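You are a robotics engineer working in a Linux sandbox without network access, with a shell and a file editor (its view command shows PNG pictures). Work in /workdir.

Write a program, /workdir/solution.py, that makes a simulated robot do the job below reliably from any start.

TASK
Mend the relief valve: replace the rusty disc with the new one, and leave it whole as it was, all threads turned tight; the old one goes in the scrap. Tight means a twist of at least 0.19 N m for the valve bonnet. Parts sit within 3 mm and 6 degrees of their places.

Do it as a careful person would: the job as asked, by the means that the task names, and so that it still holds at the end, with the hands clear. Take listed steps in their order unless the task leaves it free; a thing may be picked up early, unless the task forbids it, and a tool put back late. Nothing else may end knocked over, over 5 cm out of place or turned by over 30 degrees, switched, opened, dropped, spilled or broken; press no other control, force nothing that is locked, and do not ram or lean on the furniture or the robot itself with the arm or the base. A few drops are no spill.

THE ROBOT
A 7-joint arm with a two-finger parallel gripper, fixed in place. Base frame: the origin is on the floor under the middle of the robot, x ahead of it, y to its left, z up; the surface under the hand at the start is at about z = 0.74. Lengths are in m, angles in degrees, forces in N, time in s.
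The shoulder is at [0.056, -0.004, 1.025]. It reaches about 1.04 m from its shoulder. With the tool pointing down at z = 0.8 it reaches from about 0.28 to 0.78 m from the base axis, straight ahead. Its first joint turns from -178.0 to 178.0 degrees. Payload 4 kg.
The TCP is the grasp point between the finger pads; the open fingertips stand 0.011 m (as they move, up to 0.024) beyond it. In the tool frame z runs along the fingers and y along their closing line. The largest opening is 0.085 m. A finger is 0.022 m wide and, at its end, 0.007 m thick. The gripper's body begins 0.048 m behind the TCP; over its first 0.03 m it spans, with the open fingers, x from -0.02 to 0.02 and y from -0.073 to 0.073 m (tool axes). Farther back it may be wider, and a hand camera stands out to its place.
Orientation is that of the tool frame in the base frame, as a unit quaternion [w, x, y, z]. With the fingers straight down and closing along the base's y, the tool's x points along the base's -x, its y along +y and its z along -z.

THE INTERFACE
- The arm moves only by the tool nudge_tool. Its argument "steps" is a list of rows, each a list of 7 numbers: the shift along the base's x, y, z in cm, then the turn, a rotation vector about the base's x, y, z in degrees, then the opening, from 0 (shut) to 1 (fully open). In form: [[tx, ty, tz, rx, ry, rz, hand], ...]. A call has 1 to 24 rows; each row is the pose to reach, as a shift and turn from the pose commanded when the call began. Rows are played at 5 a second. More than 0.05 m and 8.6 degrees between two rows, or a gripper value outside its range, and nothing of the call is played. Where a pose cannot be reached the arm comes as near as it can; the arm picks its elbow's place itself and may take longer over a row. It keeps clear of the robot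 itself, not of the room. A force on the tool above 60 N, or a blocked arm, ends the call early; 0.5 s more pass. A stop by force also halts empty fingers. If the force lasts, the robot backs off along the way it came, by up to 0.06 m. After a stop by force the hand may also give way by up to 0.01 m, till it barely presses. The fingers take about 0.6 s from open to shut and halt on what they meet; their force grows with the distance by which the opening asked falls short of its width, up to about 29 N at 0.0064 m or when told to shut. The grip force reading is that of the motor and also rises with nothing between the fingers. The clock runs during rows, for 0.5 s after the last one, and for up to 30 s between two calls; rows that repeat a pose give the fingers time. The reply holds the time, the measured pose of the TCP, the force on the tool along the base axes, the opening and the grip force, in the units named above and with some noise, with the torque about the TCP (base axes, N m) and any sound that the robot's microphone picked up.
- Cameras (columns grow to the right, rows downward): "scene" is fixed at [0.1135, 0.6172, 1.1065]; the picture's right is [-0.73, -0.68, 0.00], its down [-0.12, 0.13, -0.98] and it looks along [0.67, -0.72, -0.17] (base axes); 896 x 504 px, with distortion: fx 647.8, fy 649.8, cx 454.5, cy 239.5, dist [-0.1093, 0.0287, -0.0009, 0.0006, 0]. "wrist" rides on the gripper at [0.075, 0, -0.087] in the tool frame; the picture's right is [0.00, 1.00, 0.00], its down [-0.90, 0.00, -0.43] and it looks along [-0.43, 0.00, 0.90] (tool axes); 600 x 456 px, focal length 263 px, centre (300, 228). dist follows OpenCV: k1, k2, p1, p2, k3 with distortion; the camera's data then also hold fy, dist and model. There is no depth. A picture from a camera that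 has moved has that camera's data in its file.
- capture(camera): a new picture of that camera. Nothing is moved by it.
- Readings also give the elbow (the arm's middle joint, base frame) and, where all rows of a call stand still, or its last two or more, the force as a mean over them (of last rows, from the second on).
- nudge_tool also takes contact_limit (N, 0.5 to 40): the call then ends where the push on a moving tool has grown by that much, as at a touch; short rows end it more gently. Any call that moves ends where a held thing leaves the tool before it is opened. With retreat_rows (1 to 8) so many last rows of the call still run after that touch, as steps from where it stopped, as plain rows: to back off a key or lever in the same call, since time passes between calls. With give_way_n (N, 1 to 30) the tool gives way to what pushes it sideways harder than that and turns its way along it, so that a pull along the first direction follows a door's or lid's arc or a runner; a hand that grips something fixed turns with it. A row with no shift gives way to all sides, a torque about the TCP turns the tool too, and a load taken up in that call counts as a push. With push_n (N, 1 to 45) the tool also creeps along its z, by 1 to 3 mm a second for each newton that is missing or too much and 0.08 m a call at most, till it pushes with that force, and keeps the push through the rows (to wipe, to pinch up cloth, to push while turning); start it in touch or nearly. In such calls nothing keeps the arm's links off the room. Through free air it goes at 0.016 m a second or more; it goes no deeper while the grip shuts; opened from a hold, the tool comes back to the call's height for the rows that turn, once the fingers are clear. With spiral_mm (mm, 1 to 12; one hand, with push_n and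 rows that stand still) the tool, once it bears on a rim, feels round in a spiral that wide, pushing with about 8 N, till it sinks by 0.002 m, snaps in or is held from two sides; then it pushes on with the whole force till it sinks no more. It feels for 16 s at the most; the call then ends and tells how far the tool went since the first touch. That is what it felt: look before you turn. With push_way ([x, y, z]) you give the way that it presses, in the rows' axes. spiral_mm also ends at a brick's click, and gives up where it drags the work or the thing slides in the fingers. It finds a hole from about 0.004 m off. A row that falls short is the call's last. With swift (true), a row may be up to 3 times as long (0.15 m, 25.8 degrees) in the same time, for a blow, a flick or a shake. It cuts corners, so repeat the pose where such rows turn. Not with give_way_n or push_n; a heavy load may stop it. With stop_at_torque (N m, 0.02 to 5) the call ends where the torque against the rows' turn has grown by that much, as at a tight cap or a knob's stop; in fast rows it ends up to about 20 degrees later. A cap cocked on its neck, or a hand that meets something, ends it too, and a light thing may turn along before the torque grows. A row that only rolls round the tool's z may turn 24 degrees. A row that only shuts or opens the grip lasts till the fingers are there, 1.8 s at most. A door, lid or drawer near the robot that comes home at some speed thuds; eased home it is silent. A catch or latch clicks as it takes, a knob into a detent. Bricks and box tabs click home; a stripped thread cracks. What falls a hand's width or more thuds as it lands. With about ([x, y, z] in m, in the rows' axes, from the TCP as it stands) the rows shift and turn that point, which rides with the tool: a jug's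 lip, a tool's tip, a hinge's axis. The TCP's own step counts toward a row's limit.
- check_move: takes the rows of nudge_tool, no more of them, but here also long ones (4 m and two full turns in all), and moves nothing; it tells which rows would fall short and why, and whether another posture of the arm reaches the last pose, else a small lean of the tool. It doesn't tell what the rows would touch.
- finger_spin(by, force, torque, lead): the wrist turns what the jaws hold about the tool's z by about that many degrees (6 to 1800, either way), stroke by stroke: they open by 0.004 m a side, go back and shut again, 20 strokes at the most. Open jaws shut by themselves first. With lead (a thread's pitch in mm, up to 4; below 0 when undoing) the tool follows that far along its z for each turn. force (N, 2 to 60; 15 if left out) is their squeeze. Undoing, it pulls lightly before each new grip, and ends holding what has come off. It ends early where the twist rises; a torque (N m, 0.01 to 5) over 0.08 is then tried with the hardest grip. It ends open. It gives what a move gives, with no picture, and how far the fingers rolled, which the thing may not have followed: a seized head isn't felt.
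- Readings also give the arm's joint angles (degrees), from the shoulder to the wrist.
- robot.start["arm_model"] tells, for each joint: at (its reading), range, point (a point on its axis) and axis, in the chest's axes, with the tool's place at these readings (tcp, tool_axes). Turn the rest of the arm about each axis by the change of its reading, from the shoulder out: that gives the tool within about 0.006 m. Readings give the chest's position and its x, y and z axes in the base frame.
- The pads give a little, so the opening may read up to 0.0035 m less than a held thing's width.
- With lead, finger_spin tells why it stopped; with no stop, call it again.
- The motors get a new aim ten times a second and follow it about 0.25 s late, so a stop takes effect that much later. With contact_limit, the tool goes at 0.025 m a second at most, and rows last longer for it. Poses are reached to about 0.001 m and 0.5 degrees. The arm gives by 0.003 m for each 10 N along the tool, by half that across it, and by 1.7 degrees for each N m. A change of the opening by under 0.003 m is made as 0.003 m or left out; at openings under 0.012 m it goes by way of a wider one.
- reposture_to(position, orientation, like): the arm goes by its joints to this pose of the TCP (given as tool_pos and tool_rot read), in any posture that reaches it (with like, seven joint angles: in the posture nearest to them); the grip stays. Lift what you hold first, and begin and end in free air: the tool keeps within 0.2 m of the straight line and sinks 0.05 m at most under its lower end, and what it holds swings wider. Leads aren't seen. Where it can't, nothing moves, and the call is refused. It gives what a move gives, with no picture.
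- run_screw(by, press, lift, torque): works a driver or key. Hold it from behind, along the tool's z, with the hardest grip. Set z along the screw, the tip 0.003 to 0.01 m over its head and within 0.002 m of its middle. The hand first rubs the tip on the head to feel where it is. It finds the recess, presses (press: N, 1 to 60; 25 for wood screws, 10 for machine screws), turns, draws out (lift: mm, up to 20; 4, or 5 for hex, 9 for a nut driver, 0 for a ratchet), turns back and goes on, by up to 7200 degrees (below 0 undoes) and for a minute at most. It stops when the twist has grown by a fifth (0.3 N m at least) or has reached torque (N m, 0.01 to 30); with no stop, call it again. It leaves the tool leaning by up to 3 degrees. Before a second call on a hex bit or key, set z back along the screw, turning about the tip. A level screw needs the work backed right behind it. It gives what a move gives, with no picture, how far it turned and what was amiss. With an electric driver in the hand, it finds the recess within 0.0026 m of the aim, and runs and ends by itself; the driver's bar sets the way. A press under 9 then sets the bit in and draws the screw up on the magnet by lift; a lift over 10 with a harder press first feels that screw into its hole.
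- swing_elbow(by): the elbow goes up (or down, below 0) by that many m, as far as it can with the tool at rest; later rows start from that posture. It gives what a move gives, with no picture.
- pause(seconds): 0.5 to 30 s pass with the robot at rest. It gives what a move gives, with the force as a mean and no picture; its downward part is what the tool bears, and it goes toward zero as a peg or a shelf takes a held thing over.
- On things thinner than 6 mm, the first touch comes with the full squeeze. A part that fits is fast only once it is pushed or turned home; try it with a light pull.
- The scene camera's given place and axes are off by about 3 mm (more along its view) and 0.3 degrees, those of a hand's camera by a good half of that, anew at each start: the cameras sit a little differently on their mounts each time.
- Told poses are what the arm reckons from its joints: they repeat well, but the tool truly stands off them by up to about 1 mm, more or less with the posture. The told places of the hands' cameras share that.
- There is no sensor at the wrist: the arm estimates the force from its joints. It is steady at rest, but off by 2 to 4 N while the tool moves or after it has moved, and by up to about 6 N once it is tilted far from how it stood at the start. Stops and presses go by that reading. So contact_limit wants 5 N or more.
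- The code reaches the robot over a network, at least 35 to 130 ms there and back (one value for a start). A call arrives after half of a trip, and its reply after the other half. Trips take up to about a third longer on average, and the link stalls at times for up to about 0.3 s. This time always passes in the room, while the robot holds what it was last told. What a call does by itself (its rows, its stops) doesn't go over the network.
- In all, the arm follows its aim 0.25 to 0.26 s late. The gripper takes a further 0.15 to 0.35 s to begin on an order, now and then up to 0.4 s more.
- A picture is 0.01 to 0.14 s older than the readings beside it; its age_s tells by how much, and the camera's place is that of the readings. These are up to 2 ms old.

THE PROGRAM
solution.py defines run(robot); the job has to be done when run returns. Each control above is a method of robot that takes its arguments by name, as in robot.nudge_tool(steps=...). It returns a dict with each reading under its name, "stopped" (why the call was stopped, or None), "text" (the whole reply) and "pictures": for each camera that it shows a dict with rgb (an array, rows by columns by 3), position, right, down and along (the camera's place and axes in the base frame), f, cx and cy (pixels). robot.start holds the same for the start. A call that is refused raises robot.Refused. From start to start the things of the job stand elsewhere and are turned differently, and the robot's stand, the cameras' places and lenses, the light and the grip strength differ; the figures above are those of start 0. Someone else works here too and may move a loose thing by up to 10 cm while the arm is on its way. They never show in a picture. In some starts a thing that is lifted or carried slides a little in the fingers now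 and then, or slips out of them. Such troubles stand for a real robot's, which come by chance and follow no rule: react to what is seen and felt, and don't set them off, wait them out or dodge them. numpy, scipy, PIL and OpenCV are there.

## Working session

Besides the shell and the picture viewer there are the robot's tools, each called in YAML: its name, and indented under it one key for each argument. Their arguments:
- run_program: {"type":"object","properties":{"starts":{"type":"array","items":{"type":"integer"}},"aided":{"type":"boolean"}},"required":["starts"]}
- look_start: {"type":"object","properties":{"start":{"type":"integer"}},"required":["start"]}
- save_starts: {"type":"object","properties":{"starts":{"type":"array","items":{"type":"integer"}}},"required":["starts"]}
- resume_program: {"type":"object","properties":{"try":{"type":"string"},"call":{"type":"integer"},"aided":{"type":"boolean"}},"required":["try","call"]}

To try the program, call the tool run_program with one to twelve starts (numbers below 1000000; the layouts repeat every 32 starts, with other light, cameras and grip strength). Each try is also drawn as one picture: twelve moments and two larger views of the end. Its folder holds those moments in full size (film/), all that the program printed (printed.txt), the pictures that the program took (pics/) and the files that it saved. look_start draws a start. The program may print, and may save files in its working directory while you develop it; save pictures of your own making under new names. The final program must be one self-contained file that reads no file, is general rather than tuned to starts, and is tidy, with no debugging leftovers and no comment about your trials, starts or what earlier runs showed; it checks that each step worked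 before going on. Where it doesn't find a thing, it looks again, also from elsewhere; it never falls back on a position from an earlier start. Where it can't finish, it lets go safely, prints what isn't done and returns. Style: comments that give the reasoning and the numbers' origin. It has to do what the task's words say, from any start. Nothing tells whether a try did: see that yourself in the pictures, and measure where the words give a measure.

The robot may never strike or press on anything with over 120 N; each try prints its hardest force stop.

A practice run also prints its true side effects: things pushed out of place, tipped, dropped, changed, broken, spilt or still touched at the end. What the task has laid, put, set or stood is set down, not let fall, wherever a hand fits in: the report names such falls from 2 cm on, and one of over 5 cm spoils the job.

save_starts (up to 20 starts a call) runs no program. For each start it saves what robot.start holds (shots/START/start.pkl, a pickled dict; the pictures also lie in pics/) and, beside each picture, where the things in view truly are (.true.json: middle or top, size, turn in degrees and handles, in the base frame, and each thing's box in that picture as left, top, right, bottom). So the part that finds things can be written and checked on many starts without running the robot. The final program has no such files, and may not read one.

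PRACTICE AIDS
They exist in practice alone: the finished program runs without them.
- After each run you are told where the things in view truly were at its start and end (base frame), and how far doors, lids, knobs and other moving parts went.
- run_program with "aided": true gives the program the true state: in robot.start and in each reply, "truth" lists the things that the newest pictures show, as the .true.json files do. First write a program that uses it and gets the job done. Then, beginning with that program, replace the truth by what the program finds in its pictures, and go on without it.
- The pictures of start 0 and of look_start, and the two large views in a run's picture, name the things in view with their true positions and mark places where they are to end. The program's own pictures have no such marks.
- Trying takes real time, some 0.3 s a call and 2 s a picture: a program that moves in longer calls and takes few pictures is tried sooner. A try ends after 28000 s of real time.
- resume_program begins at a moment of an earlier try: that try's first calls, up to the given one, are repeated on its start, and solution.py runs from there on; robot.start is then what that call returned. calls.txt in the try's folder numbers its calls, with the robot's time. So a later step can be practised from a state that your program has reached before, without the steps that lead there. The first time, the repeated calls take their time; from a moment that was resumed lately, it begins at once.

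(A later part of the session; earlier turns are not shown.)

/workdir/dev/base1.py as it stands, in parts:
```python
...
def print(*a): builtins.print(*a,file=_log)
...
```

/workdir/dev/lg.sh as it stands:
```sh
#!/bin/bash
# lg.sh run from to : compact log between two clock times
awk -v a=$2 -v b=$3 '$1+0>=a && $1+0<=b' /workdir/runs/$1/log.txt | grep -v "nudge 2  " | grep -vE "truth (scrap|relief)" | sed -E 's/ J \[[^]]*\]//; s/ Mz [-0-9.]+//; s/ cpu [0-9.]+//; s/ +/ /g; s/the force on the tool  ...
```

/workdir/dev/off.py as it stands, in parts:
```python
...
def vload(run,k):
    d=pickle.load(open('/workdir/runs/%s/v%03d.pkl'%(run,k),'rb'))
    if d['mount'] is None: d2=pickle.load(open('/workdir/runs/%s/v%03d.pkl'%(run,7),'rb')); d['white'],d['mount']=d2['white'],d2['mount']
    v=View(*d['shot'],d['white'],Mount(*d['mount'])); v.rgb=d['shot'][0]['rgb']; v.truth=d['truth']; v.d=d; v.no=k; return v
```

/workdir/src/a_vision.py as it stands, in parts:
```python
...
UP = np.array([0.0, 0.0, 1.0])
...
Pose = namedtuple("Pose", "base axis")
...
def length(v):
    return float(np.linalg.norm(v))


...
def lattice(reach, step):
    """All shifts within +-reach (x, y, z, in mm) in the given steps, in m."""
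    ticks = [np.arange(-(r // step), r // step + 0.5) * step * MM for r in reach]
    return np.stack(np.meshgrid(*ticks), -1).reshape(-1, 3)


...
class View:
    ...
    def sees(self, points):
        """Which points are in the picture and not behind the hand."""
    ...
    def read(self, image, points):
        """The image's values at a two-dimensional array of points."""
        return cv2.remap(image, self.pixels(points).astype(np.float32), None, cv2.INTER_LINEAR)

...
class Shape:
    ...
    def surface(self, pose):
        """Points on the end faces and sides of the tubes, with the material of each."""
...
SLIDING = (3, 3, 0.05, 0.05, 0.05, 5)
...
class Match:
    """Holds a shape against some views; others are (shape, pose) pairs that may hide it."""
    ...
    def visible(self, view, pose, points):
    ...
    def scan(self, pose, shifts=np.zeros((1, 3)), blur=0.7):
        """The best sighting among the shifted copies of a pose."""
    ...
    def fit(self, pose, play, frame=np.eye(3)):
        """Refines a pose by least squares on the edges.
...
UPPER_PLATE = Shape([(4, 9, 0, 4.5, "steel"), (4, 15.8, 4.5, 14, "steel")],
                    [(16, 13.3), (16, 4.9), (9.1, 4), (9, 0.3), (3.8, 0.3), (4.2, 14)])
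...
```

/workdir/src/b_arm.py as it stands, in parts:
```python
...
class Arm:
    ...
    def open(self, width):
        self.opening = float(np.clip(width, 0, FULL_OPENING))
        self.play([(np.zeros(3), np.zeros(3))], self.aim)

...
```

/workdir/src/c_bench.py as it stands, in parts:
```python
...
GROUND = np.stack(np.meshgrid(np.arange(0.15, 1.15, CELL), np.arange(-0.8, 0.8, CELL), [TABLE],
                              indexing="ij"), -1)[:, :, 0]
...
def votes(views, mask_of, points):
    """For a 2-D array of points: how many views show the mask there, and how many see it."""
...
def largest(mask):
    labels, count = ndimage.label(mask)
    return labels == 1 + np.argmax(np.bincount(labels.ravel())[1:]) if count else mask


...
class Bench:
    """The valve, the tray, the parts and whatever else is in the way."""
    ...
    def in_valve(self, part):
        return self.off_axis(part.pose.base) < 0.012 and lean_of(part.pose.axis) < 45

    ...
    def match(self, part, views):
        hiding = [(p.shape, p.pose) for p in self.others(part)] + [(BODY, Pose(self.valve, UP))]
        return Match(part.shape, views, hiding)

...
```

```bash
cd /workdir; dev/lg.sh 014_start13 105 300 190 | head -230
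```

```text
 106.9 . nudge 6 [0.6803, 0.1005, 0.8829] F [0.7, -1.2, -0.7] w 0.0428
 106.9 < stroke = 120.0000
 106.9 > comes_up
 109.0 . nudge 4 [0.6797, 0.1002, 0.8887] F [-0.2, -0.3, -4.6] w 0.0428
 110.4 . nudge 4 [0.6803, 0.1, 0.8828] F [-0.7, -0.9, -2.7] w 0.0424
 110.4 < comes_up = True
 111.6 . nudge 1 [0.6804, 0.1, 0.8831] F [-0.1, -1.1, -0.1] w 0.0652
 112.9 . nudge 3 [0.6808, 0.1003, 0.8831] F [-0.1, -0.5, -0.2] w 0.0652
 112.9 > transfer bonnet table
 112.9 < can_visit H([0.6803 0.1 0.8822] 9 0.0) = True
 112.9 > pick bonnet G(yaw 9 tilt 0 pinch [0. 0. 7.2] spare 22)
 112.9 > approach bonnet G(yaw 9 tilt 0 pinch [0. 0. 7.2] spare 22)
 113.8 . nudge 1 [0.6807, 0.1001, 0.8833] F [-0.1, -0.1, 0.0] w 0.0652
 113.8 > travel H([0.6803 0.1 0.9548] 9 0.0)
 115.5 . nudge 1 [0.6803, 0.0995, 0.9546] F [0.2, 0.3, 0.2] w 0.0652
 116.6 truth valve bonnet [0.68, 0.1, 0.862] 0
 116.6 view 9 [0.6804 0.0996 0.9547] w 0.0652
 116.6 fit [v9] S(P([0.6804 0.0998 0.803 ] lean 0.0 az 19) e0.59 c0.92 n210 m5.3) moved [ 0.1 -0.2 -0. ]
 117.6 . nudge 1 [0.6804, 0.0996, 0.9547] F [-0.2, 0.5, 1.0] w 0.0652
 121.0 . nudge 14 G [0.6806, 0.0998, 0.8853] F [0.4, -0.6, 1.7] w 0.0652
 122.1 view 10 [0.6805 0.0998 0.8852] w 0.0652
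 122.1 fit [v10] S(P([0.6804 0.0999 0.803 ] lean 0.0 az 81) e0.55 c0.90 n296 m5.5) moved [ 0. 0. -0.]
 123.4 . nudge 3 G [0.6806, 0.0998, 0.8826] F [-0.1, -0.9, 1.5] w 0.0652
 124.8 . nudge 1 [0.6807, 0.0999, 0.8826] F [0.0, -0.6, 1.5] w 0.0428
 125.9 view 11 [0.6807 0.0999 0.8826] w 0.0428
 125.9 fit [v11] S(P([0.6805 0.1001 0.803 ] lean 0.2 az -81) e0.50 c0.88 n298 m4.5) moved [ 0.1 0. -0. ]
 127.6 . nudge 4 [0.6805, 0.1006, 0.892] F [-0.2, -0.4, -2.2] w 0.0428
 127.6 > set_aside
 127.6 > lift_clear
 129.1 . nudge 7 [0.6807, 0.0998, 0.953] F [-0.1, -0.7, 0.5] w 0.0344 stopped in row 6: the held thing left the tool
 129.1 !! Upset lift_clear stopped in row 6: the held thing left the tool
 129.1 > recover
 130.3 . nudge 1 [0.6806, 0.0996, 0.9532] F [0.4, -0.7, 0.5] w 0.0464
 132.8 > search bonnet
 132.8 > look_at [0.6806 0.0999 0.74 ] 0.2700 0.0700
 132.8 > travel H([0.6227 0.0197 1.0008] 9 15.0)
 134.4 . nudge 4 [0.6229, 0.0192, 1.0011] F [0.8, -0.2, 0.4] w 0.0464
 135.5 view 12 [0.6229 0.0191 1.0012] w 0.0464
 135.5 > travel H([0.6004 0.1579 1.0008] 9 15.0)
 137.2 . nudge 5 [0.6006, 0.1582, 1.0008] F [-0.3, -1.3, 0.6] w 0.0464
 138.2 view 13 [0.6005 0.1582 1.0009] w 0.0464
 138.2 < look_at = [v12, v13]
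 138.2 candidate S(P([0.6806 0.1002 0.8022] lean 0.2 az -120) e0.63 c0.89 n331 m7.0)
 138.2 > look_at [0.6806 0.1001 0.8472] 0.1100 0.0500
 138.2 > travel H([0.6885 0.0507 0.9572] 9 0.0)
 141.7 . nudge 5 [0.6885, 0.0506, 0.9574] F [0.1, 0.2, 1.5] w 0.0464
 142.8 view 14 [0.6884 0.0508 0.9574] w 0.0464
 142.8 > travel H([0.6726 0.1494 0.9572] 9 0.0)
 144.3 . nudge 4 [0.6725, 0.1494, 0.9572] F [0.2, -0.8, -0.1] w 0.0464
 145.4 view 15 [0.6725 0.1494 0.9571] w 0.0464
 145.4 < look_at = [v14, v15]
 145.4 fit [v14, v15] S(P([0.6804 0.1002 0.803 ] lean 0.0 az -161) e0.49 c0.87 n379 m4.9) moved [-0.2 -0.2 -0. ]
 145.4 < identify bonnet [v14, v15] P([0.6806 0.1002 0.8022] lean 0.2 az -120) = P([0.6804 0.1002 0.803 ] lean 0.0 az -161)
 145.4 > search upper spring plate
 145.4 > look_at [0.6803 0.1 0.74 ] 0.2700 0.0700
 145.4 > travel H([0.6225 0.0198 1.0008] 9 15.0)
 151.5 . nudge 5 [0.6224, 0.0196, 1.0007] F [0.5, -0.2, 0.4] w 0.0464
 152.5 view 16 [0.6225 0.0198 1.0008] w 0.0464
 152.5 > travel H([0.6002 0.158 1.0008] 9 15.0)
 154.2 . nudge 5 [0.6, 0.1584, 1.0008] F [-0.5, -1.4, 0.3] w 0.0464
 155.3 view 17 [0.6 0.1584 1.0009] w 0.0464
 155.3 < look_at = [v16, v17]
 155.3 candidate S(P([ 0.7313 -0.0707 0.7348] lean 1.2 az 134) e0.36 c1.00 n110 m1.7)
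 155.3 > look_at [ 0.7311 -0.0706 0.744 ] 0.1100 0.0500
 155.3 > travel H([ 0.7259 -0.1203 0.854 ] -6 0.0)
 159.6 . nudge 11 [0.726, -0.1194, 0.8967] F [-1.1, 0.3, 0.8] w 0.0464
 161.8 view 18 [ 0.726 -0.1203 0.8542] w 0.0464
 161.8 > travel H([ 0.7364 -0.0208 0.9229] -6 0.0)
 164.5 . nudge 4 [0.7367, -0.0213, 0.9482] F [-0.7, -0.9, -0.7] w 0.0464
 165.3 . nudge 1 [0.7368, -0.0202, 0.9233] F [0.0, 0.1, 0.7] w 0.0464
 166.4 view 19 [ 0.7368 -0.0207 0.9227] w 0.0464
 166.4 < look_at = [v18, v19]
 166.4 fit [v18, v19] S(P([ 0.7307 -0.0706 0.7361] lean 0.0 az -39) e0.40 c1.00 n166 m2.6) moved [-0. -0. 0.]
 166.4 < identify upper spring plate [v18, v19] P([ 0.7313 -0.0707 0.7348] lean 1.2 az 134) = P([ 0.7307 -0.0706 0.7361] lean 0.0 az -39)
 166.4 > transfer upper spring plate table
 166.4 < can_visit H([ 0.7307 -0.0706 0.7611] -66 0.0) = True
 166.4 > pick upper spring plate G(yaw -66 tilt 0 pinch [ 0. 0. 15.7] spare 22)
 166.4 > approach upper spring plate G(yaw -66 tilt 0 pinch [ 0. 0. 15.7] spare 22)
 168.9 . nudge 1 [0.7368, -0.0207, 0.9227] F [0.0, -0.3, 0.3] w 0.0544
 168.9 > travel H([ 0.7307 -0.0706 0.7961] -66 0.0)
 169.9 . nudge 1 [0.7364, -0.0209, 0.9476] F [0.1, -0.5, 1.7] w 0.0544
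 172.7 . nudge 11 [0.7312, -0.0708, 0.8957] F [0.4, 0.4, 0.1] w 0.0544
 174.2 . nudge 4 [0.7304, -0.0706, 0.7964] F [0.0, -1.7, 1.2] w 0.0544
 175.3 view 20 [ 0.7305 -0.0709 0.7959] w 0.0544
 175.3 fit [v20] S(P([ 0.7299 -0.0708 0.7361] lean 0.0 az -65) e0.45 c1.00 n120 m2.7) moved [-0.2 -0.2 0. ]
 176.2 . nudge 1 [0.7305, -0.0709, 0.7959] F [0.0, -1.1, 1.2] w 0.0544
 178.2 . nudge 7 G [0.7301, -0.071, 0.7651] F [0.4, 0.5, 3.5] w 0.0544
 179.3 view 21 [ 0.7301 -0.071 0.7651] w 0.0544
 179.3 fit [v21] S(P([ 0.7302 -0.0709 0.7361] lean 0.0 az 100) e0.42 c0.75 n143 m1.9) moved [-0.3 -0.1 -0. ]
 180.6 . nudge 3 G [0.7304, -0.0709, 0.7649] F [-1.5, 0.7, 7.7] w 0.0548
 181.8 . nudge 1 [0.7303, -0.0712, 0.7677] F [-6.0, -0.2, 11.8] w 0.0396
 181.8 !! Upset pick the fingers did not close on the upper spring plate
 181.8 > recover
 183.8 . nudge 1 [0.7302, -0.0712, 0.7676] F [-0.4, 0.7, 1.4] w 0.0512
 186.4 > search upper spring plate
 186.4 > look_at [ 0.7302 -0.0709 0.74 ] 0.2700 0.0700
 186.4 > travel H([ 0.6534 -0.1331 1.0008] -6 15.0)
 188.0 . nudge 5 [0.7304, -0.0707, 0.8952] F [1.2, 0.3, -0.6] w 0.0512
 190.9 . nudge 11 [0.6537, -0.133, 1.001] F [0.5, -1.3, 1.4] w 0.0512
 192.0 view 22 [ 0.6538 -0.1329 1.0005] w 0.0512
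 192.0 > travel H([0.6681 0.0061 1.0008] -6 15.0)
 193.8 . nudge 5 [0.6683, 0.0064, 1.001] F [0.2, -1.5, 0.2] w 0.0512
 194.9 view 23 [0.6682 0.0061 1.0009] w 0.0512
 194.9 < look_at = [v22, v23]
 194.9 candidate S(P([0.7261 0.0674 0.7565] lean 89.2 az -0) e0.30 c0.96 n172 m1.3)
 194.9 > look_at [0.7353 0.0674 0.7566] 0.1100 0.0500
 194.9 > travel H([0.7403 0.0177 0.8666] 6 0.0)
 199.7 . nudge 4 [0.7406, 0.0169, 0.8954] F [0.1, -0.2, -0.2] w 0.0512
 200.6 . nudge 1 [0.7399, 0.0179, 0.8665] F [-0.7, -1.4, -1.0] w 0.0512
 201.7 view 24 [0.7399 0.0176 0.8667] w 0.0512
 201.7 > travel H([0.7304 0.1172 0.8962] 6 0.0)
 202.7 . nudge 1 [0.7401, 0.0171, 0.896] F [1.0, -0.1, 1.5] w 0.0512
 204.2 . nudge 4 [0.7299, 0.1175, 0.8958] F [-1.3, 0.5, -0.1] w 0.0512
 205.3 view 25 [0.73 0.1172 0.896 ] w 0.0512
 205.3 < look_at = [v24, v25]
 205.3 < identify upper spring plate [v24, v25] P([0.7261 0.0674 0.7565] lean 89.2 az -0) = None
 205.3 no more candidates
 205.3 > look_at [ 0.7302 -0.0709 0.74 ] 0.1700 0.0700
 205.3 > travel H([ 0.7228 -0.1405 0.91 ] -6 0.0)
 209.5 . nudge 9 [0.7235, -0.1399, 0.9105] F [0.6, -0.6, -0.4] w 0.0512
 210.6 view 26 [ 0.7235 -0.1398 0.9103] w 0.0512
 210.6 > travel H([ 0.7376 -0.0013 0.91 ] -6 0.0)
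 213.1 . nudge 5 [0.7383, -0.002, 0.92] F [1.2, -1.1, 1.1] w 0.0512
 213.9 . nudge 1 [0.7375, -0.0014, 0.9095] F [-0.1, -0.1, 1.5] w 0.0512
 214.9 view 27 [ 0.7377 -0.0017 0.9099] w 0.0512
 214.9 < look_at = [v26, v27]
 214.9 candidate S(P([ 0.7335 -0.0684 0.7428] lean 2.8 az 162) e0.34 c0.97 n156 m1.6)
 214.9 > look_at [ 0.7331 -0.0683 0.752 ] 0.1100 0.0500
 214.9 > travel H([ 0.7281 -0.118 0.862 ] -6 0.0)
 216.8 . nudge 1 [0.7374, -0.0018, 0.9196] F [-0.2, -1.1, -0.3] w 0.0512
 218.2 . nudge 4 [0.7285, -0.1179, 0.8956] F [-0.4, -0.1, -0.1] w 0.0512
 220.3 view 28 [ 0.728 -0.1189 0.8624] w 0.0512
 220.3 > travel H([ 0.7382 -0.0185 0.9229] -6 0.0)
 223.5 . nudge 4 [0.7382, -0.0189, 0.9485] F [-0.3, -1.7, -0.1] w 0.0512
 224.4 . nudge 1 [0.7381, -0.0178, 0.9227] F [-1.4, -0.4, -0.5] w 0.0512
 225.5 view 29 [ 0.7381 -0.0181 0.9233] w 0.0512
 225.5 < look_at = [v28, v29]
 225.5 fit [v28, v29] S(P([ 0.7321 -0.0716 0.74 ] lean 0.0 az 143) e0.35 c1.00 n166 m1.9) moved [-0.6 0.5 0. ]
 225.5 < identify upper spring plate [v28, v29] P([ 0.7335 -0.0684 0.7428] lean 2.8 az 162) = P([ 0.7321 -0.0716 0.74 ] lean 0.0 az 143)
 225.5 > transfer bonnet table
 225.5 < can_visit H([0.6804 0.1002 0.8821] 9 0.0) = True
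 225.5 > pick bonnet G(yaw 9 tilt 0 pinch [0. 0. 7.2] spare 22)
 225.5 > approach bonnet G(yaw 9 tilt 0 pinch [0. 0. 7.2] spare 22)
 227.7 . nudge 1 [0.7381, -0.0181, 0.9232] F [-1.1, -0.3, 0.2] w 0.0652
 227.7 > travel H([0.6804 0.1002 0.9548] 9 0.0)
 228.6 . nudge 1 [0.7383, -0.0177, 0.9484] F [0.7, -0.7, 1.6] w 0.0652
 230.2 . nudge 5 [0.6802, 0.1004, 0.9555] F [-0.8, -1.2, 1.1] w 0.0652
 231.2 view 30 [0.6806 0.1004 0.9553] w 0.0652
 231.2 fit [v30] S(P([0.6805 0.0999 0.803 ] lean 0.0 az -130) e0.59 c0.92 n212 m5.2) moved [ 0. 0.3 -0. ]
 232.3 . nudge 1 [0.6806, 0.1005, 0.9554] F [-0.7, -0.7, 0.8] w 0.0652
 235.6 . nudge 14 G [0.6808, 0.1003, 0.8855] F [0.3, -0.6, 0.4] w 0.0652
 236.7 view 31 [0.6808 0.1003 0.8855] w 0.0652
 236.7 fit [v31] S(P([0.6804 0.1 0.803 ] lean 0.0 az -173) e0.52 c0.88 n297 m4.9) moved [-0.1 0.1 -0. ]
 238.1 . nudge 3 G [0.6809, 0.1001, 0.8819] F [-0.4, -0.4, 0.5] w 0.0652
 239.3 . nudge 1 [0.6807, 0.0998, 0.8831] F [0.8, -2.0, 1.4] w 0.0428
 240.3 view 32 [0.6807 0.0998 0.8831] w 0.0428
 240.3 fit [v32] S(P([0.6802 0.1 0.803 ] lean 0.2 az -88) e0.50 c0.89 n297 m4.6) moved [-0.2 -0. -0. ]
 241.9 . nudge 4 [0.6799, 0.1001, 0.8921] F [0.4, -0.7, -1.9] w 0.0428
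 241.9 > set_aside
 241.9 > lift_clear
 244.1 . nudge 8 [0.6802, 0.1001, 0.9767] F [0.0, -0.4, -3.5] w 0.0428
 244.1 > check_hold
 245.2 truth spindle guide [0.68, 0.1, 0.813] 0
 245.2 truth spring plate [0.68, 0.1, 0.835] 0
 245.2 truth valve spring [0.68, 0.1, 0.856] 0
 245.2 truth valve bonnet [0.679, 0.1, 0.956] 1
 245.2 view 33 [0.6803 0.1001 0.9765] w 0.0428
 245.2 fit [v33] S(P([0.6791 0.1003 0.8964] lean 0.2 az -60) e0.46 c0.88 n297 m4.0) moved [-0.5 -0.1 -0. ]
 245.2 < check_hold = True
 245.2 < can_visit H([ 0.5805 -0. 0.8201] 0 0.1) = True
 245.2 < plan_set_aside = H([ 0.5805 -0. 0.8201] 0 0.1)
 245.2 > travel H([ 0.5805 -0. 0.8601] 0 0.1)
 248.1 . nudge 10 [0.5807, 0.0004, 0.8751] F [-0.9, -0.2, -2.9] w 0.0428
 248.9 . nudge 1 [0.5808, 0.0001, 0.8604] F [-0.1, -0.9, -1.8] w 0.0428
 248.9 > check_hold
 250.0 truth valve bonnet [0.58, 0.0, 0.839] 1
 250.0 view 34 [0.5805 0.0001 0.8606] w 0.0428
 250.0 fit [v34] S(P([0.5798 0.0006 0.7805] lean 0.4 az -128) e0.48 c0.84 n296 m4.1) moved [-0.6 0. -0. ]
 250.0 < check_hold = True
 250.0 > set_down H([ 0.5805 -0. 0.8201] 0 0.1) 0.7400
 252.3 . nudge 8 G [0.5807, -0.0003, 0.8245] F [0.1, -0.5, -2.1] w 0.0428
 254.5 . nudge 21 G [0.5811, -0.0003, 0.8205] F [-0.2, -0.9, -1.7] w 0.0428 stopped in row 8: TOUCH
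 255.9 . nudge 18 G [0.5803, 0.0001, 0.8202] F [-1.3, -0.8, -1.6] w 0.0428 stopped in row 4: TOUCH
 257.1 . nudge 1 [0.5803, 0.0001, 0.8204] F [-1.1, -0.8, 0.5] w 0.0656
 257.1 < let_go = bonnet
 258.2 truth valve bonnet [0.58, 0.0, 0.8] 0
 258.2 view 35 [0.5803 0.0001 0.8202] w 0.0656
 258.2 fit [v35] S(P([0.5799 0.0002 0.74 ] lean 0.0 az -155) e0.55 c0.87 n299 m5.2) moved [ 0. -0.1 -0. ]
 258.2 < set_down = bonnet
 258.2 > transfer spring table
 258.2 < can_visit H([0.6803 0.1 0.8667] 9 0.0) = True
 258.2 > pick spring G(yaw 9 tilt 0 pinch [0. 0. 9.7] spare 22)
 258.2 > approach spring G(yaw 9 tilt 0 pinch [0. 0. 9.7] spare 22)
 259.7 . nudge 1 [0.5803, 0.0001, 0.8203] F [-1.2, -0.8, 0.5] w 0.0504
 259.7 > travel H([0.6803 0.1 0.91 ] 9 0.0)
 261.2 . nudge 4 [0.5807, 0.0002, 0.9154] F [-0.2, -0.2, 1.1] w 0.0504
 263.5 . nudge 5 [0.68, 0.0993, 0.9116] F [1.3, 1.1, 1.1] w 0.0504
 264.6 truth spring plate [0.68, 0.1, 0.877] 180
 264.6 truth rusty disc [0.68, 0.1, 0.835] 0
 264.6 view 36 [0.6798 0.0994 0.9104] w 0.0504
 264.6 fit [v36] S(P([0.6821 0.1001 0.837 ] lean 0.0 az 99) e0.36 c0.45 n129 m0.8) moved [-0.1 0.1 0. ]
 265.6 . nudge 1 [0.6815, 0.0992, 0.9106] F [0.9, -0.1, 0.4] w 0.0504
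 268.1 . nudge 9 G [0.6816, 0.0992, 0.8694] F [0.0, -1.3, 2.0] w 0.0504
 269.2 view 37 [0.6818 0.0992 0.8699] w 0.0504
 269.2 fit [v37] S(P([0.681 0.1001 0.837 ] lean 0.0 az 56) e0.31 c0.45 n162 m0.7) moved [ 0.1 0. -0. ]
 269.2 !! Upset approach the spring is not where it was
 269.2 > recover
 270.6 . nudge 1 [0.6818, 0.0992, 0.8698] F [0.0, -1.3, 1.9] w 0.0624
 273.1 > search spring
 273.1 > look_at [0.6821 0.1001 0.74 ] 0.2700 0.0700
 273.1 > travel H([0.6242 0.0199 1.0008] 9 15.0)
 274.7 . nudge 1 [0.6816, 0.0993, 0.8938] F [-1.0, -0.3, 0.3] w 0.0624
 276.2 . nudge 4 [0.6237, 0.02, 1.0013] F [0.3, -1.1, 1.9] w 0.0624
 277.3 view 38 [0.6242 0.0203 1.0006] w 0.0624
 277.3 > travel H([0.6019 0.1581 1.0008] 9 15.0)
 279.0 . nudge 5 [0.6018, 0.1582, 1.0001] F [0.5, -1.3, 0.3] w 0.0624
 280.1 view 39 [0.6014 0.1586 1.0004] w 0.0624
 280.1 < look_at = [v38, v39]
 280.1 no more candidates
 280.1 > look_at [0.6821 0.1001 0.74 ] 0.1700 0.0700
 280.1 > travel H([0.6932 0.031 0.91 ] 9 0.0)
 283.1 . nudge 6 [0.6935, 0.031, 0.9101] F [1.0, 0.9, 1.2] w 0.0624
 284.1 view 40 [0.6929 0.0311 0.9097] w 0.0624
 284.1 > travel H([0.6709 0.1692 0.91 ] 9 0.0)
 285.8 . nudge 5 [0.6713, 0.169, 0.9098] F [-0.5, -2.0, 1.6] w 0.0624
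 286.9 view 41 [0.6711 0.1694 0.9096] w 0.0624
 286.9 < look_at = [v40, v41]
 286.9 candidate S(P([0.68 0.0999 0.8351] lean 0.7 az 31) e0.34 c0.50 n221 m1.1)
 286.9 > look_at [0.6802 0.1001 0.8536] 0.1100 0.0500
 286.9 > travel H([0.6882 0.0507 0.9636] 9 0.0)
```

View /workdir/runs/014_start13/film.png

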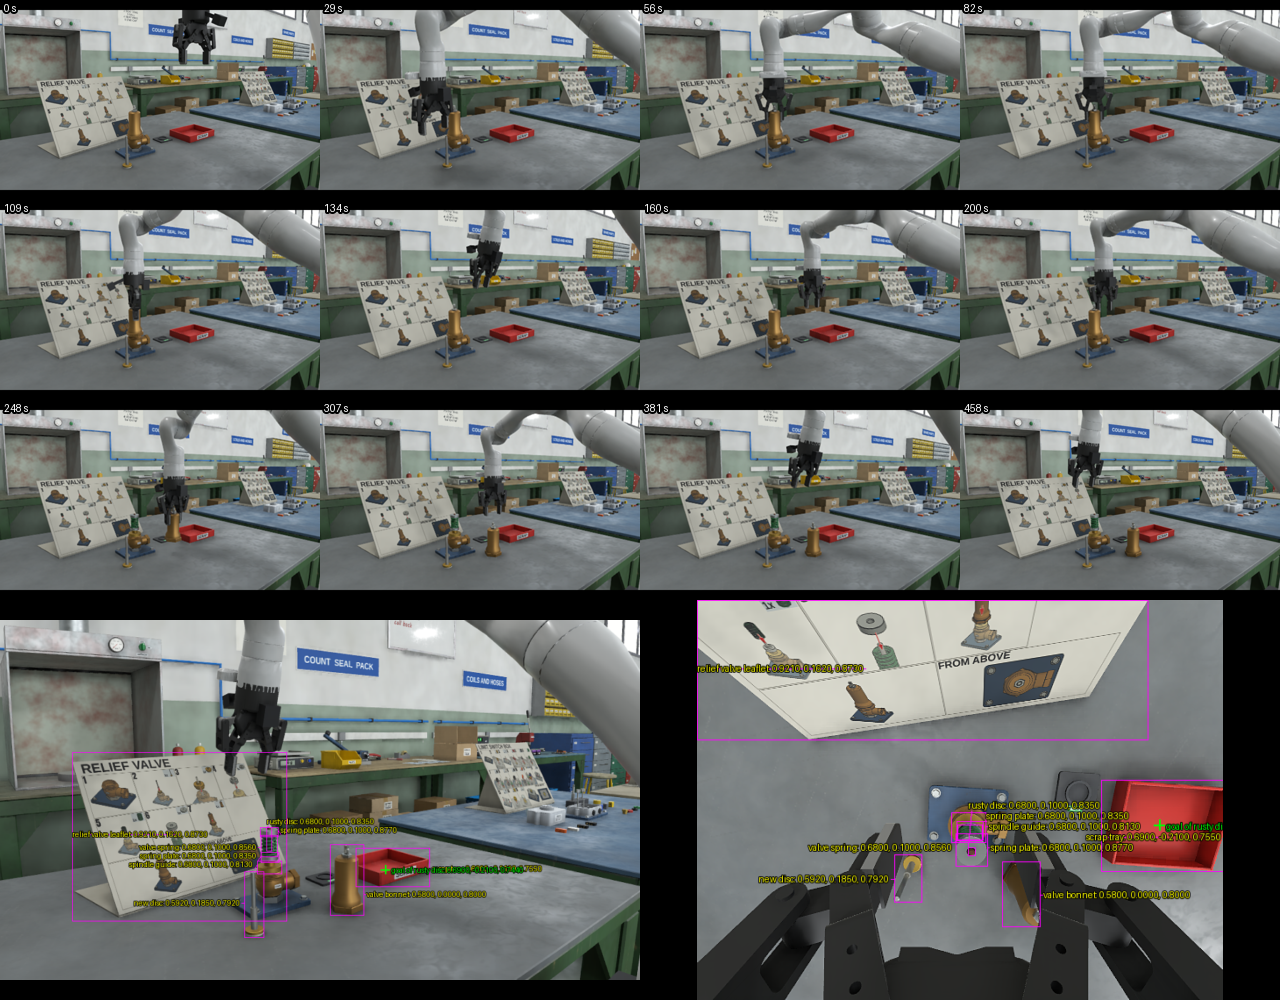

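```bash
cd /workdir; cat dev/vs.py; cat dev/off.py; python3 dev/vs.py 014_start13 16 18 20 36
```

```text
# vs.py run k1 k2 ... : sheet of logged views, with the believed hold drawn in
exec(open('/workdir/dev/off.py').read())
run=sys.argv[1]; ims=[]; B={p.name:p for p in Bench().parts}
for k in map(int,sys.argv[2:]):
    v=vload(run,k); im=v.rgb.copy(); h=v.d['hold']
    if h:
        po=Pose(v.tcp+v.tool@h[1][0],v.tool@h[1][1])
        for _,P,_ in Match(B[h[0]].shape,[v]).outlines(po):
            for u in v.pixels(P): im[int(round(u[1])),int(round(u[0]))]=(255,0,0)
    cv2.putText(im,str(k),(5,20),0,0.7,(0,255,255),2); ims.append(im)
sheet(ims,min(3,len(ims)))
# offline helpers: views of run 008 through the real program's classes
import sys,pickle,functools,glob,re,time,json
sys.path.insert(0,'/workdir/dev')
import vis0
exec(''.join(open('/workdir/src/'+f).read() for f in ('a_vision.py','b_arm.py','c_bench.py','d_job.py')))
np.set_printoptions(precision=2,suppress=True,linewidth=220)
STARTS=vis0.STARTS; caps=vis0.caps
def raw(f):
    run,name=f.rsplit('/',1); n=int(run.split('start')[1])
    d=pickle.load(open(f,'rb')); w,p=vis0.states(run)[int(name[4:7])-1]; pic=d['pictures']['wrist']
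    dp,dR=vis0.err_of(n); A=Rotation.from_matrix([pic['right'],pic['down'],pic['along']]).as_matrix()
    tool=dR.T@A.T@vis0.NOM[1]; tcp=pic['position']-dp-tool@vis0.NOM[0]
    return pic,tcp,tool,w,d.get('truth'),n
@functools.lru_cache(None)
def setup(n):
    R=[raw(f) for f in caps(n,'')[:4]]; white=table_colour([r[0]['rgb'] for r in R])
    vs=[View(*r[:4],white,NOMINAL_MOUNT) for r in R]
    return white,calibrate(vs)
def load(f):
    r=raw(f); v=View(*r[:4],*setup(r[5])); v.rgb=r[0]['rgb']; v.truth=r[4]; v.name=f.split('/')[-1][4:-10]; v.n=r[5]; return v
def draw(v,items,S=3,half=70,label='',others=()):
    uvs=[v.pixels(P) for sh,po in items for _,P,_ in Match(sh,[v],others).outlines(po)]
    allu=np.vstack(uvs) if uvs else np.zeros((0,2))
    c=np.round((allu.min(0)+allu.max(0))/2).astype(int) if len(allu) else np.array([300,228]); o=c-half
    im=cv2.warpAffine(v.rgb,np.array([[S,0,-o[0]*S],[0,S,-o[1]*S]],float),(int(2*half*S),int(2*half*S)),flags=cv2.INTER_CUBIC)
    for u in allu: cv2.circle(im,tuple(np.round((u-o)*S).astype(int).tolist()),1,(255,0,0),-1)
    cv2.putText(im,label,(3,14),0,0.45,(0,255,255),1); return im
def sheet(ims,cols,out='/tmp/a.png'):
    ims=ims+[np.zeros_like(ims[0])]*(-len(ims)%cols)
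    cv2.imwrite(out,np.vstack([np.hstack(ims[i:i+cols]) for i in range(0,len(ims),cols)])[...,::-1])
SH=dict(upper=UPPER_PLATE,lower=LOWER_PLATE,guide=GUIDE,spring=SPRING,new=NEW_DISC,old=RUSTY_DISC,bonnet=BONNET)
TN=dict(upper='spring plate',lower='spring plate',guide='spindle guide',spring='valve spring',new='new disc',old='rusty disc',bonnet='valve bonnet')
SEAT=dict(upper=0.870,spring=0.837,lower=0.828,guide=0.800,old=0.784,new=0.784,bonnet=0.802)
def trueV(n):
    for f in caps(n,'')[:5]:
        for k in raw(f)[4]:
            if k['name']=='valve bonnet': return np.array(k['centre'][:2])
def vload(run,k):
    d=pickle.load(open('/workdir/runs/%s/v%03d.pkl'%(run,k),'rb'))
    if d['mount'] is None: d2=pickle.load(open('/workdir/runs/%s/v%03d.pkl'%(run,7),'rb')); d['white'],d['mount']=d2['white'],d2['mount']
    v=View(*d['shot'],d['white'],Mount(*d['mount'])); v.rgb=d['shot'][0]['rgb']; v.truth=d['truth']; v.d=d; v.no=k; return v
```

View /tmp/a.png

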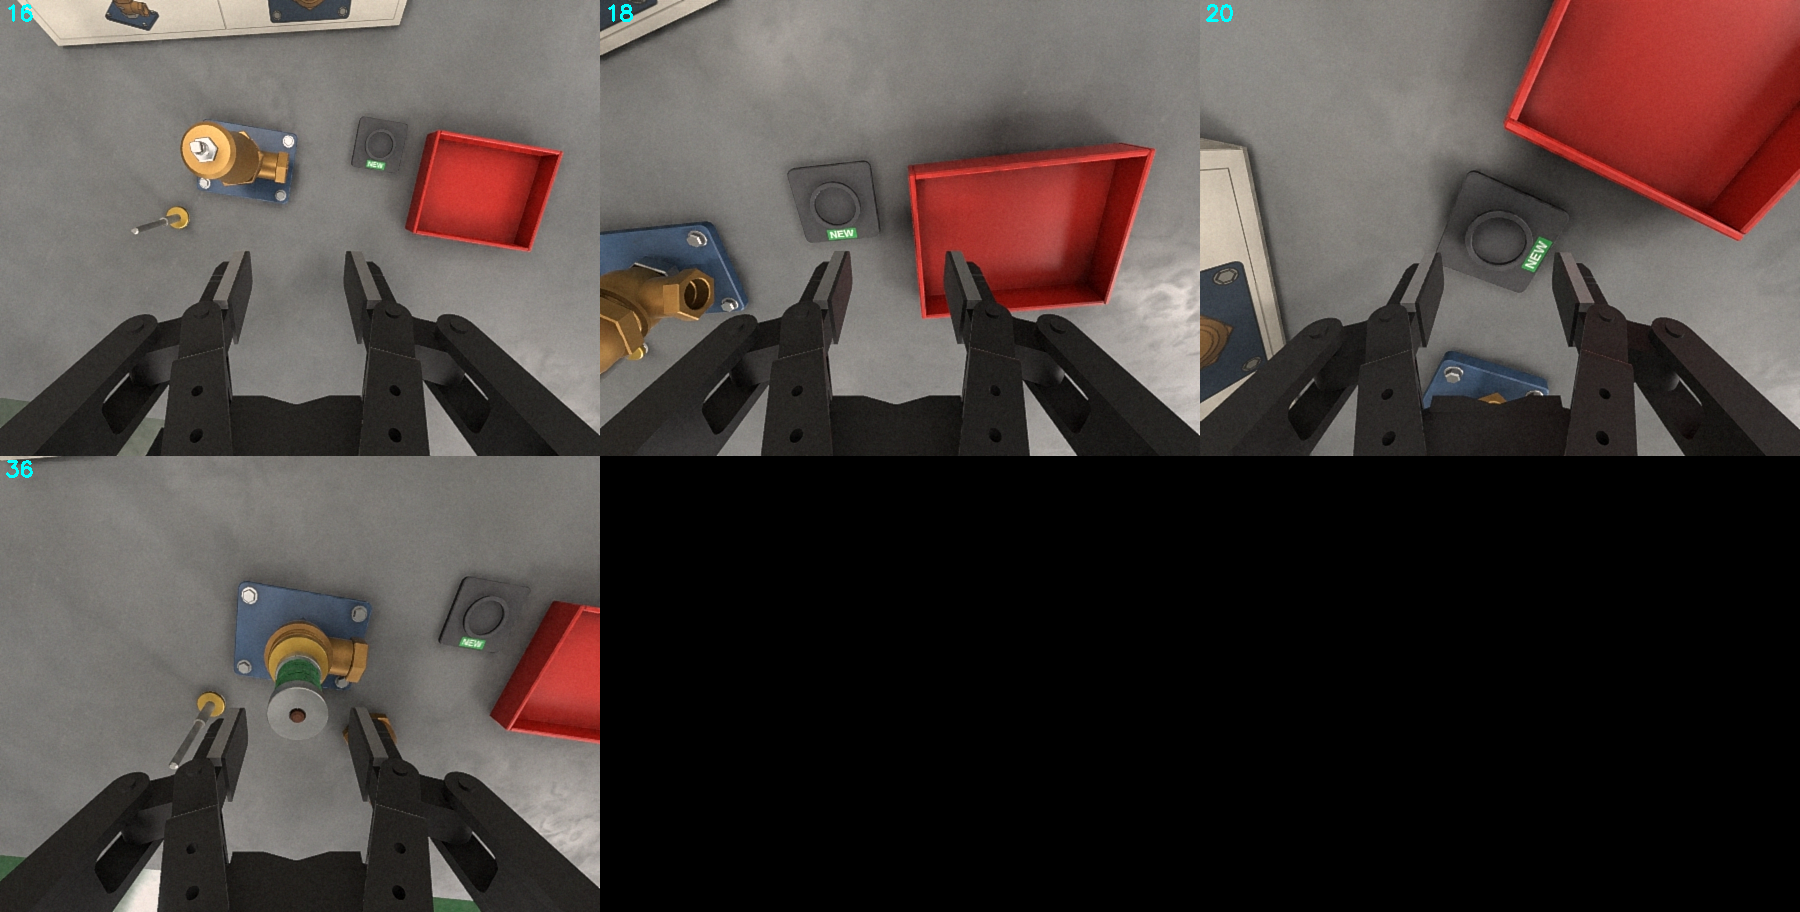

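```bash
cd /workdir; cat > /tmp/t1.py <<'E'
exec(open('/workdir/dev/off.py').read())
import os
for run in ['014_start5','014_start12','014_start14','014_start15','014_start16','012_start1','012_start3','012_start7','012_start8','012_start19']:
    out=[]
    n=len(glob.glob('runs/%s/v*.pkl'%run))
    for k in range(10,n,2):
        try: v=vload(run,k)
        except Exception as e: continue
        b=Bench(); b.valve=v.d['valve']
        for p in b.parts:
            q=v.d['parts'][p.name]
            if run.startswith('012'): p.pose=q and Pose(*q); p.found=bool(q)
            else: p.pose=q[0] and Pose(*q[0]); p.found=q[1]
            if v.d['hold'] and v.d['hold'][0]==p.name: p.found=False
        for p in (b.stack[1],b.stack[3]):
            if p.found and not b.in_valve(p):
                m=b.match(p,[v]); s=m.fit(p.pose,SLIDING)
                if s.count>40 and s.edges>0.2:
                    P,_=p.shape.surface(s.pose); seen=m.visible(v,s.pose,P)
                    V=v.read(v.hsv[...,2],P[seen][None])[0]
                    out.append((s.edges,np.median(V),(V>0.75).mean(),np.quantile(V,0.75),length(v.eye-s.pose.base)))
    o=np.array(out); print(run,len(o),'edges',np.quantile(o[:,0],[0,.1,.5]),'medV',np.quantile(o[:,1],[0,.1,.5]),'share',np.quantile(o[:,2],[0,.1,.5]),'q75',np.quantile(o[:,3],[0,.1,.5]))
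for k in (16,17,18,19,20,21,28,29):
    v=vload('014_start13',k); m=Match(UPPER_PLATE,[v]); s=m.fit(Pose(np.array([0.7305,-0.0708,0.7361]),UP),SLIDING)
    if not s.pose: continue
    P,_=UPPER_PLATE.surface(s.pose); seen=m.visible(v,s.pose,P); V=v.read(v.hsv[...,2],P[seen][None])[0]
    print(k,s.edges,np.median(V),(V>0.75).mean(),np.quantile(V,0.75))
E
python3 /tmp/t1.py
```

```text
014_start5 25 edges [0.51 0.54 0.6 ] medV [0.71 0.81 1.13] share [0.45 0.57 0.71] q75 [0.86 0.97 1.3 ]
014_start12 21 edges [0.43 0.51 0.58] medV [0.59 0.78 0.98] share [0.3  0.53 0.69] q75 [0.8  0.91 1.12]
014_start14 27 edges [0.54 0.56 0.6 ] medV [0.68 0.85 1.16] share [0.41 0.55 0.71] q75 [0.88 1.07 1.35]
014_start15 15 edges [0.52 0.56 0.61] medV [0.83 0.86 1.06] share [0.55 0.6  0.82] q75 [1.01 1.04 1.24]
014_start16 31 edges [0.26 0.49 0.62] medV [0.63 0.82 1.08] share [0.33 0.65 0.83] q75 [0.88 1.03 1.21]Traceback (most recent call last):
  File "/tmp/t1.py", line 17, in <module>
    m=b.match(p,[v]); s=m.fit(p.pose,SLIDING)
                        ~~~~~^^^^^^^^^^^^^^^^
  File "<string>", line 432, in fit
  File "<string>", line 396, in outlines
  File "<string>", line 329, in outline
  File "<string>", line 58, in frame_of
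TypeError: 'bool' object is not subscriptable
```

```bash
cd /workdir; sed -i "s/for run in \[.*/for run in []:/" /tmp/t1.py; python3 /tmp/t1.py; grep -h "fit \[" runs/014_start{5,12,14,15,16}/log.txt | sed -E 's/.* e([-0-9.]+) c([0-9.]+) n([0-9]+).*/\1 \2 \3/' | sort -n | head -20 | tr '\n' ';'; for s in 5 12 14 16; do grep -E "!!|identify|candidate" runs/014_start$s/log.txt | cut -c1-200; done
```

```text
16 0.3570476091455826 0.6042069 0.0 0.621069
17 0.3666616080587123 0.55034 0.0 0.5660951
18 0.44416699212400323 0.6037967 0.0 0.63952833
19 0.3583937164417213 0.59411246 0.0 0.63408864
20 0.44492410213939404 0.44447795 0.0 0.46684283
21 0.41941244980458736 0.33513784 0.0 0.36889374
28 0.43409923404368767 0.594376 0.0 0.62576723
29 0.332990030230322 0.47891235 0.0 0.5079647
0.00 0.00 0;0.00 0.00 0;0.00 0.00 0;0.00 0.00 0;0.00 0.00 0;0.02 0.00 209;0.07 0.85 191;0.09 0.46 209;0.10 0.45 217;0.11 1.00 168;0.13 0.48 206;0.15 0.44 219;0.15 1.00 143;0.25 1.00 203;0.34 0.49 194;0.34 0.92 198;0.35 0.86 166;0.39 0.81 176;0.40 0.76 198;0.40 0.79 176;  21.7      candidate S(P([0.5555 0.1001 0.7389] lean 0.4 az 2) e0.46 c0.87 n233 m3.5) cpu 0.6
  32.4      < identify new disc [v5, v6] P([0.5555 0.1001 0.7389] lean 0.4 az 2) = P([0.5551 0.1004 0.74  ] lean 0.0 az 57) cpu 2.5
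 515.0      !! Upset insert the upper spring plate has slid in the fingers
  20.8      candidate S(P([0.6183 0.0079 0.7403] lean 0.2 az 100) e0.49 c0.77 n240 m3.5) cpu 0.4
  32.0      < identify new disc [v5, v6] P([0.6183 0.0079 0.7403] lean 0.2 az 100) = P([0.618  0.0079 0.74  ] lean 0.0 az 78) cpu 2.5
 424.9      !! Upset insert the lower spring plate has slid in the fingers
  22.2      candidate S(P([0.5291 0.0477 0.7397] lean 0.3 az -54) e0.47 c0.88 n124 m2.7) cpu 0.3
  33.6      < identify new disc [v5, v6] P([0.5291 0.0477 0.7397] lean 0.3 az -54) = P([0.5292 0.0473 0.74  ] lean 0.0 az 43) cpu 2.3
 394.3        !! Upset approach the lower spring plate is not where it was
 405.1    candidate S(P([ 0.5709 -0.0059  0.7397] lean 2.1 az 153) e0.61 c1.00 n186 m5.5) cpu 1.7
 417.4    < identify lower spring plate [v62, v63] P([ 0.5709 -0.0059  0.7397] lean 2.1 az 153) = P([ 0.57  -0.006  0.74 ] lean 0.0 az -133) cpu 0.9
  19.3      candidate S(P([ 0.7995 -0.1112  0.74  ] lean 0.4 az 111) e0.54 c0.91 n153 m3.8) cpu 0.5
  31.2      < identify new disc [v5, v6] P([ 0.7995 -0.1112  0.74  ] lean 0.4 az 111) = P([ 0.7999 -0.1114  0.74  ] lean 0.0 az -108) cpu 1.9
 197.4        !! Upset travel stopped in row 10: the held thing left the tool; the commanded pose is now the measured one
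 207.8    candidate S(P([0.6553 0.2181 0.7568] lean 92.1 az 170) e0.46 c0.70 n154 m2.3) cpu 1.7
 218.4    < identify spring [v27, v28] P([0.6553 0.2181 0.7568] lean 92.1 az 170) = P([0.6559 0.2181 0.7541] lean 90.0 az 172) cpu 0.9
 417.8        !! Upset approach the spindle guide is not where it was
 429.6    candidate S(P([0.6881 0.3292 0.7409] lean 3.1 az -141) e0.63 c1.00 n197 m6.0) cpu 1.7
 441.8    < identify spindle guide [v66, v67] P([0.6881 0.3292 0.7409] lean 3.1 az -141) = P([0.6874 0.3279 0.74  ] lean 0.0 az -129) cpu 1.9
```

```bash
cd /workdir; cat > /tmp/t2.py <<'E'
exec(open('/workdir/dev/off.py').read())
for run in ['014_start5','014_start12','014_start14','014_start15','014_start16','012_start1','012_start3','012_start7','012_start8','012_start19','012_start9','009_start0','009_start2']:
    try:
        vs=[vload(run,k) for k in range(1,5)]; valve=vload(run,9).d['valve']
    except Exception as e: print(run,e); continue
    dark=lambda v:((v.hsv[...,1]<0.2)&(v.hsv[...,2]<0.75)&(v.hsv[...,2]>0.35)).astype(np.float32)
    yes,seen=votes(vs,dark,GROUND+0.004*UP)
    m=ndimage.binary_opening(yes>0.6*np.maximum(seen,1),iterations=3)&(np.linalg.norm(GROUND-valve,axis=2)<0.3)
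    m=largest(m); c=GROUND[m].mean(0)
    s=Match(UPPER_PLATE,vs).scan(Pose(c-0.004*UP,UP),lattice((14,14,0),1)); 
    P=UPPER_PLATE.surface(s.pose)[0]
    print(run,m.sum(),(s.pose.base-valve)[:2]*1000,'e%.2f'%s.edges,[np.round(np.quantile(v.read(v.hsv[...,2],P[None]),[.5,.9]),2) for v in vs if v.sees(P).all()])
E
python3 /tmp/t2.py
```

```text
014_start5 150 [  51.77 -169.42] e0.24 [array([0.68, 0.7 ]), array([0.63, 0.65]), array([0.63, 0.66]), array([0.56, 0.6 ])]
014_start12 146 [  51.57 -169.93] e0.26 [array([0.63, 0.66]), array([0.64, 0.66]), array([0.61, 0.63]), array([0.57, 0.6 ])]
014_start14 143 [  51.52 -168.51] e0.27 [array([0.69, 0.72]), array([0.66, 0.67]), array([0.59, 0.63]), array([0.53, 0.57])]
014_start15 151 [  50.01 -167.29] e0.23 [array([0.62, 0.63]), array([0.64, 0.66]), array([0.63, 0.67]), array([0.62, 0.65])]
014_start16 119 [  50.74 -168.93] e0.17 [array([0.68, 0.7 ]), array([0.71, 0.74]), array([0.63, 0.65]), array([0.57, 0.6 ])]
012_start1 161 [-46.8  170.18] e0.14 [array([0.57, 0.6 ]), array([0.62, 0.67]), array([0.63, 0.65]), array([0.63, 0.66])]
012_start3 190 [  52.24 -171.84] e0.25 [array([0.64, 0.67]), array([0.61, 0.62]), array([0.54, 0.58]), array([0.55, 0.6 ])]
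012_start7 159 [  52.98 -168.74] e0.27 [array([0.68, 0.7 ]), array([0.6 , 0.61]), array([0.6 , 0.64]), array([0.58, 0.61])]
012_start8 154 [  49.92 -172.05] e0.23 [array([0.63, 0.66]), array([0.63, 0.66]), array([0.64, 0.66]), array([0.59, 0.62])]
012_start19 137 [  51.21 -170.81] e0.25 [array([0.61, 0.64]), array([0.67, 0.69]), array([0.63, 0.65]), array([0.6 , 0.62])]
012_start9 164 [  51.96 -168.89] e0.23 [array([0.62, 0.64]), array([0.55, 0.58]), array([0.59, 0.63])]
009_start0 180 [  51.09 -169.82] e0.28 [array([0.64, 0.66]), array([0.58, 0.62]), array([0.58, 0.63])]
009_start2 169 [-48.56 170.09] e0.26 [array([0.51, 0.53]), array([0.62, 0.65]), array([0.56, 0.59]), array([0.61, 0.64])]
```

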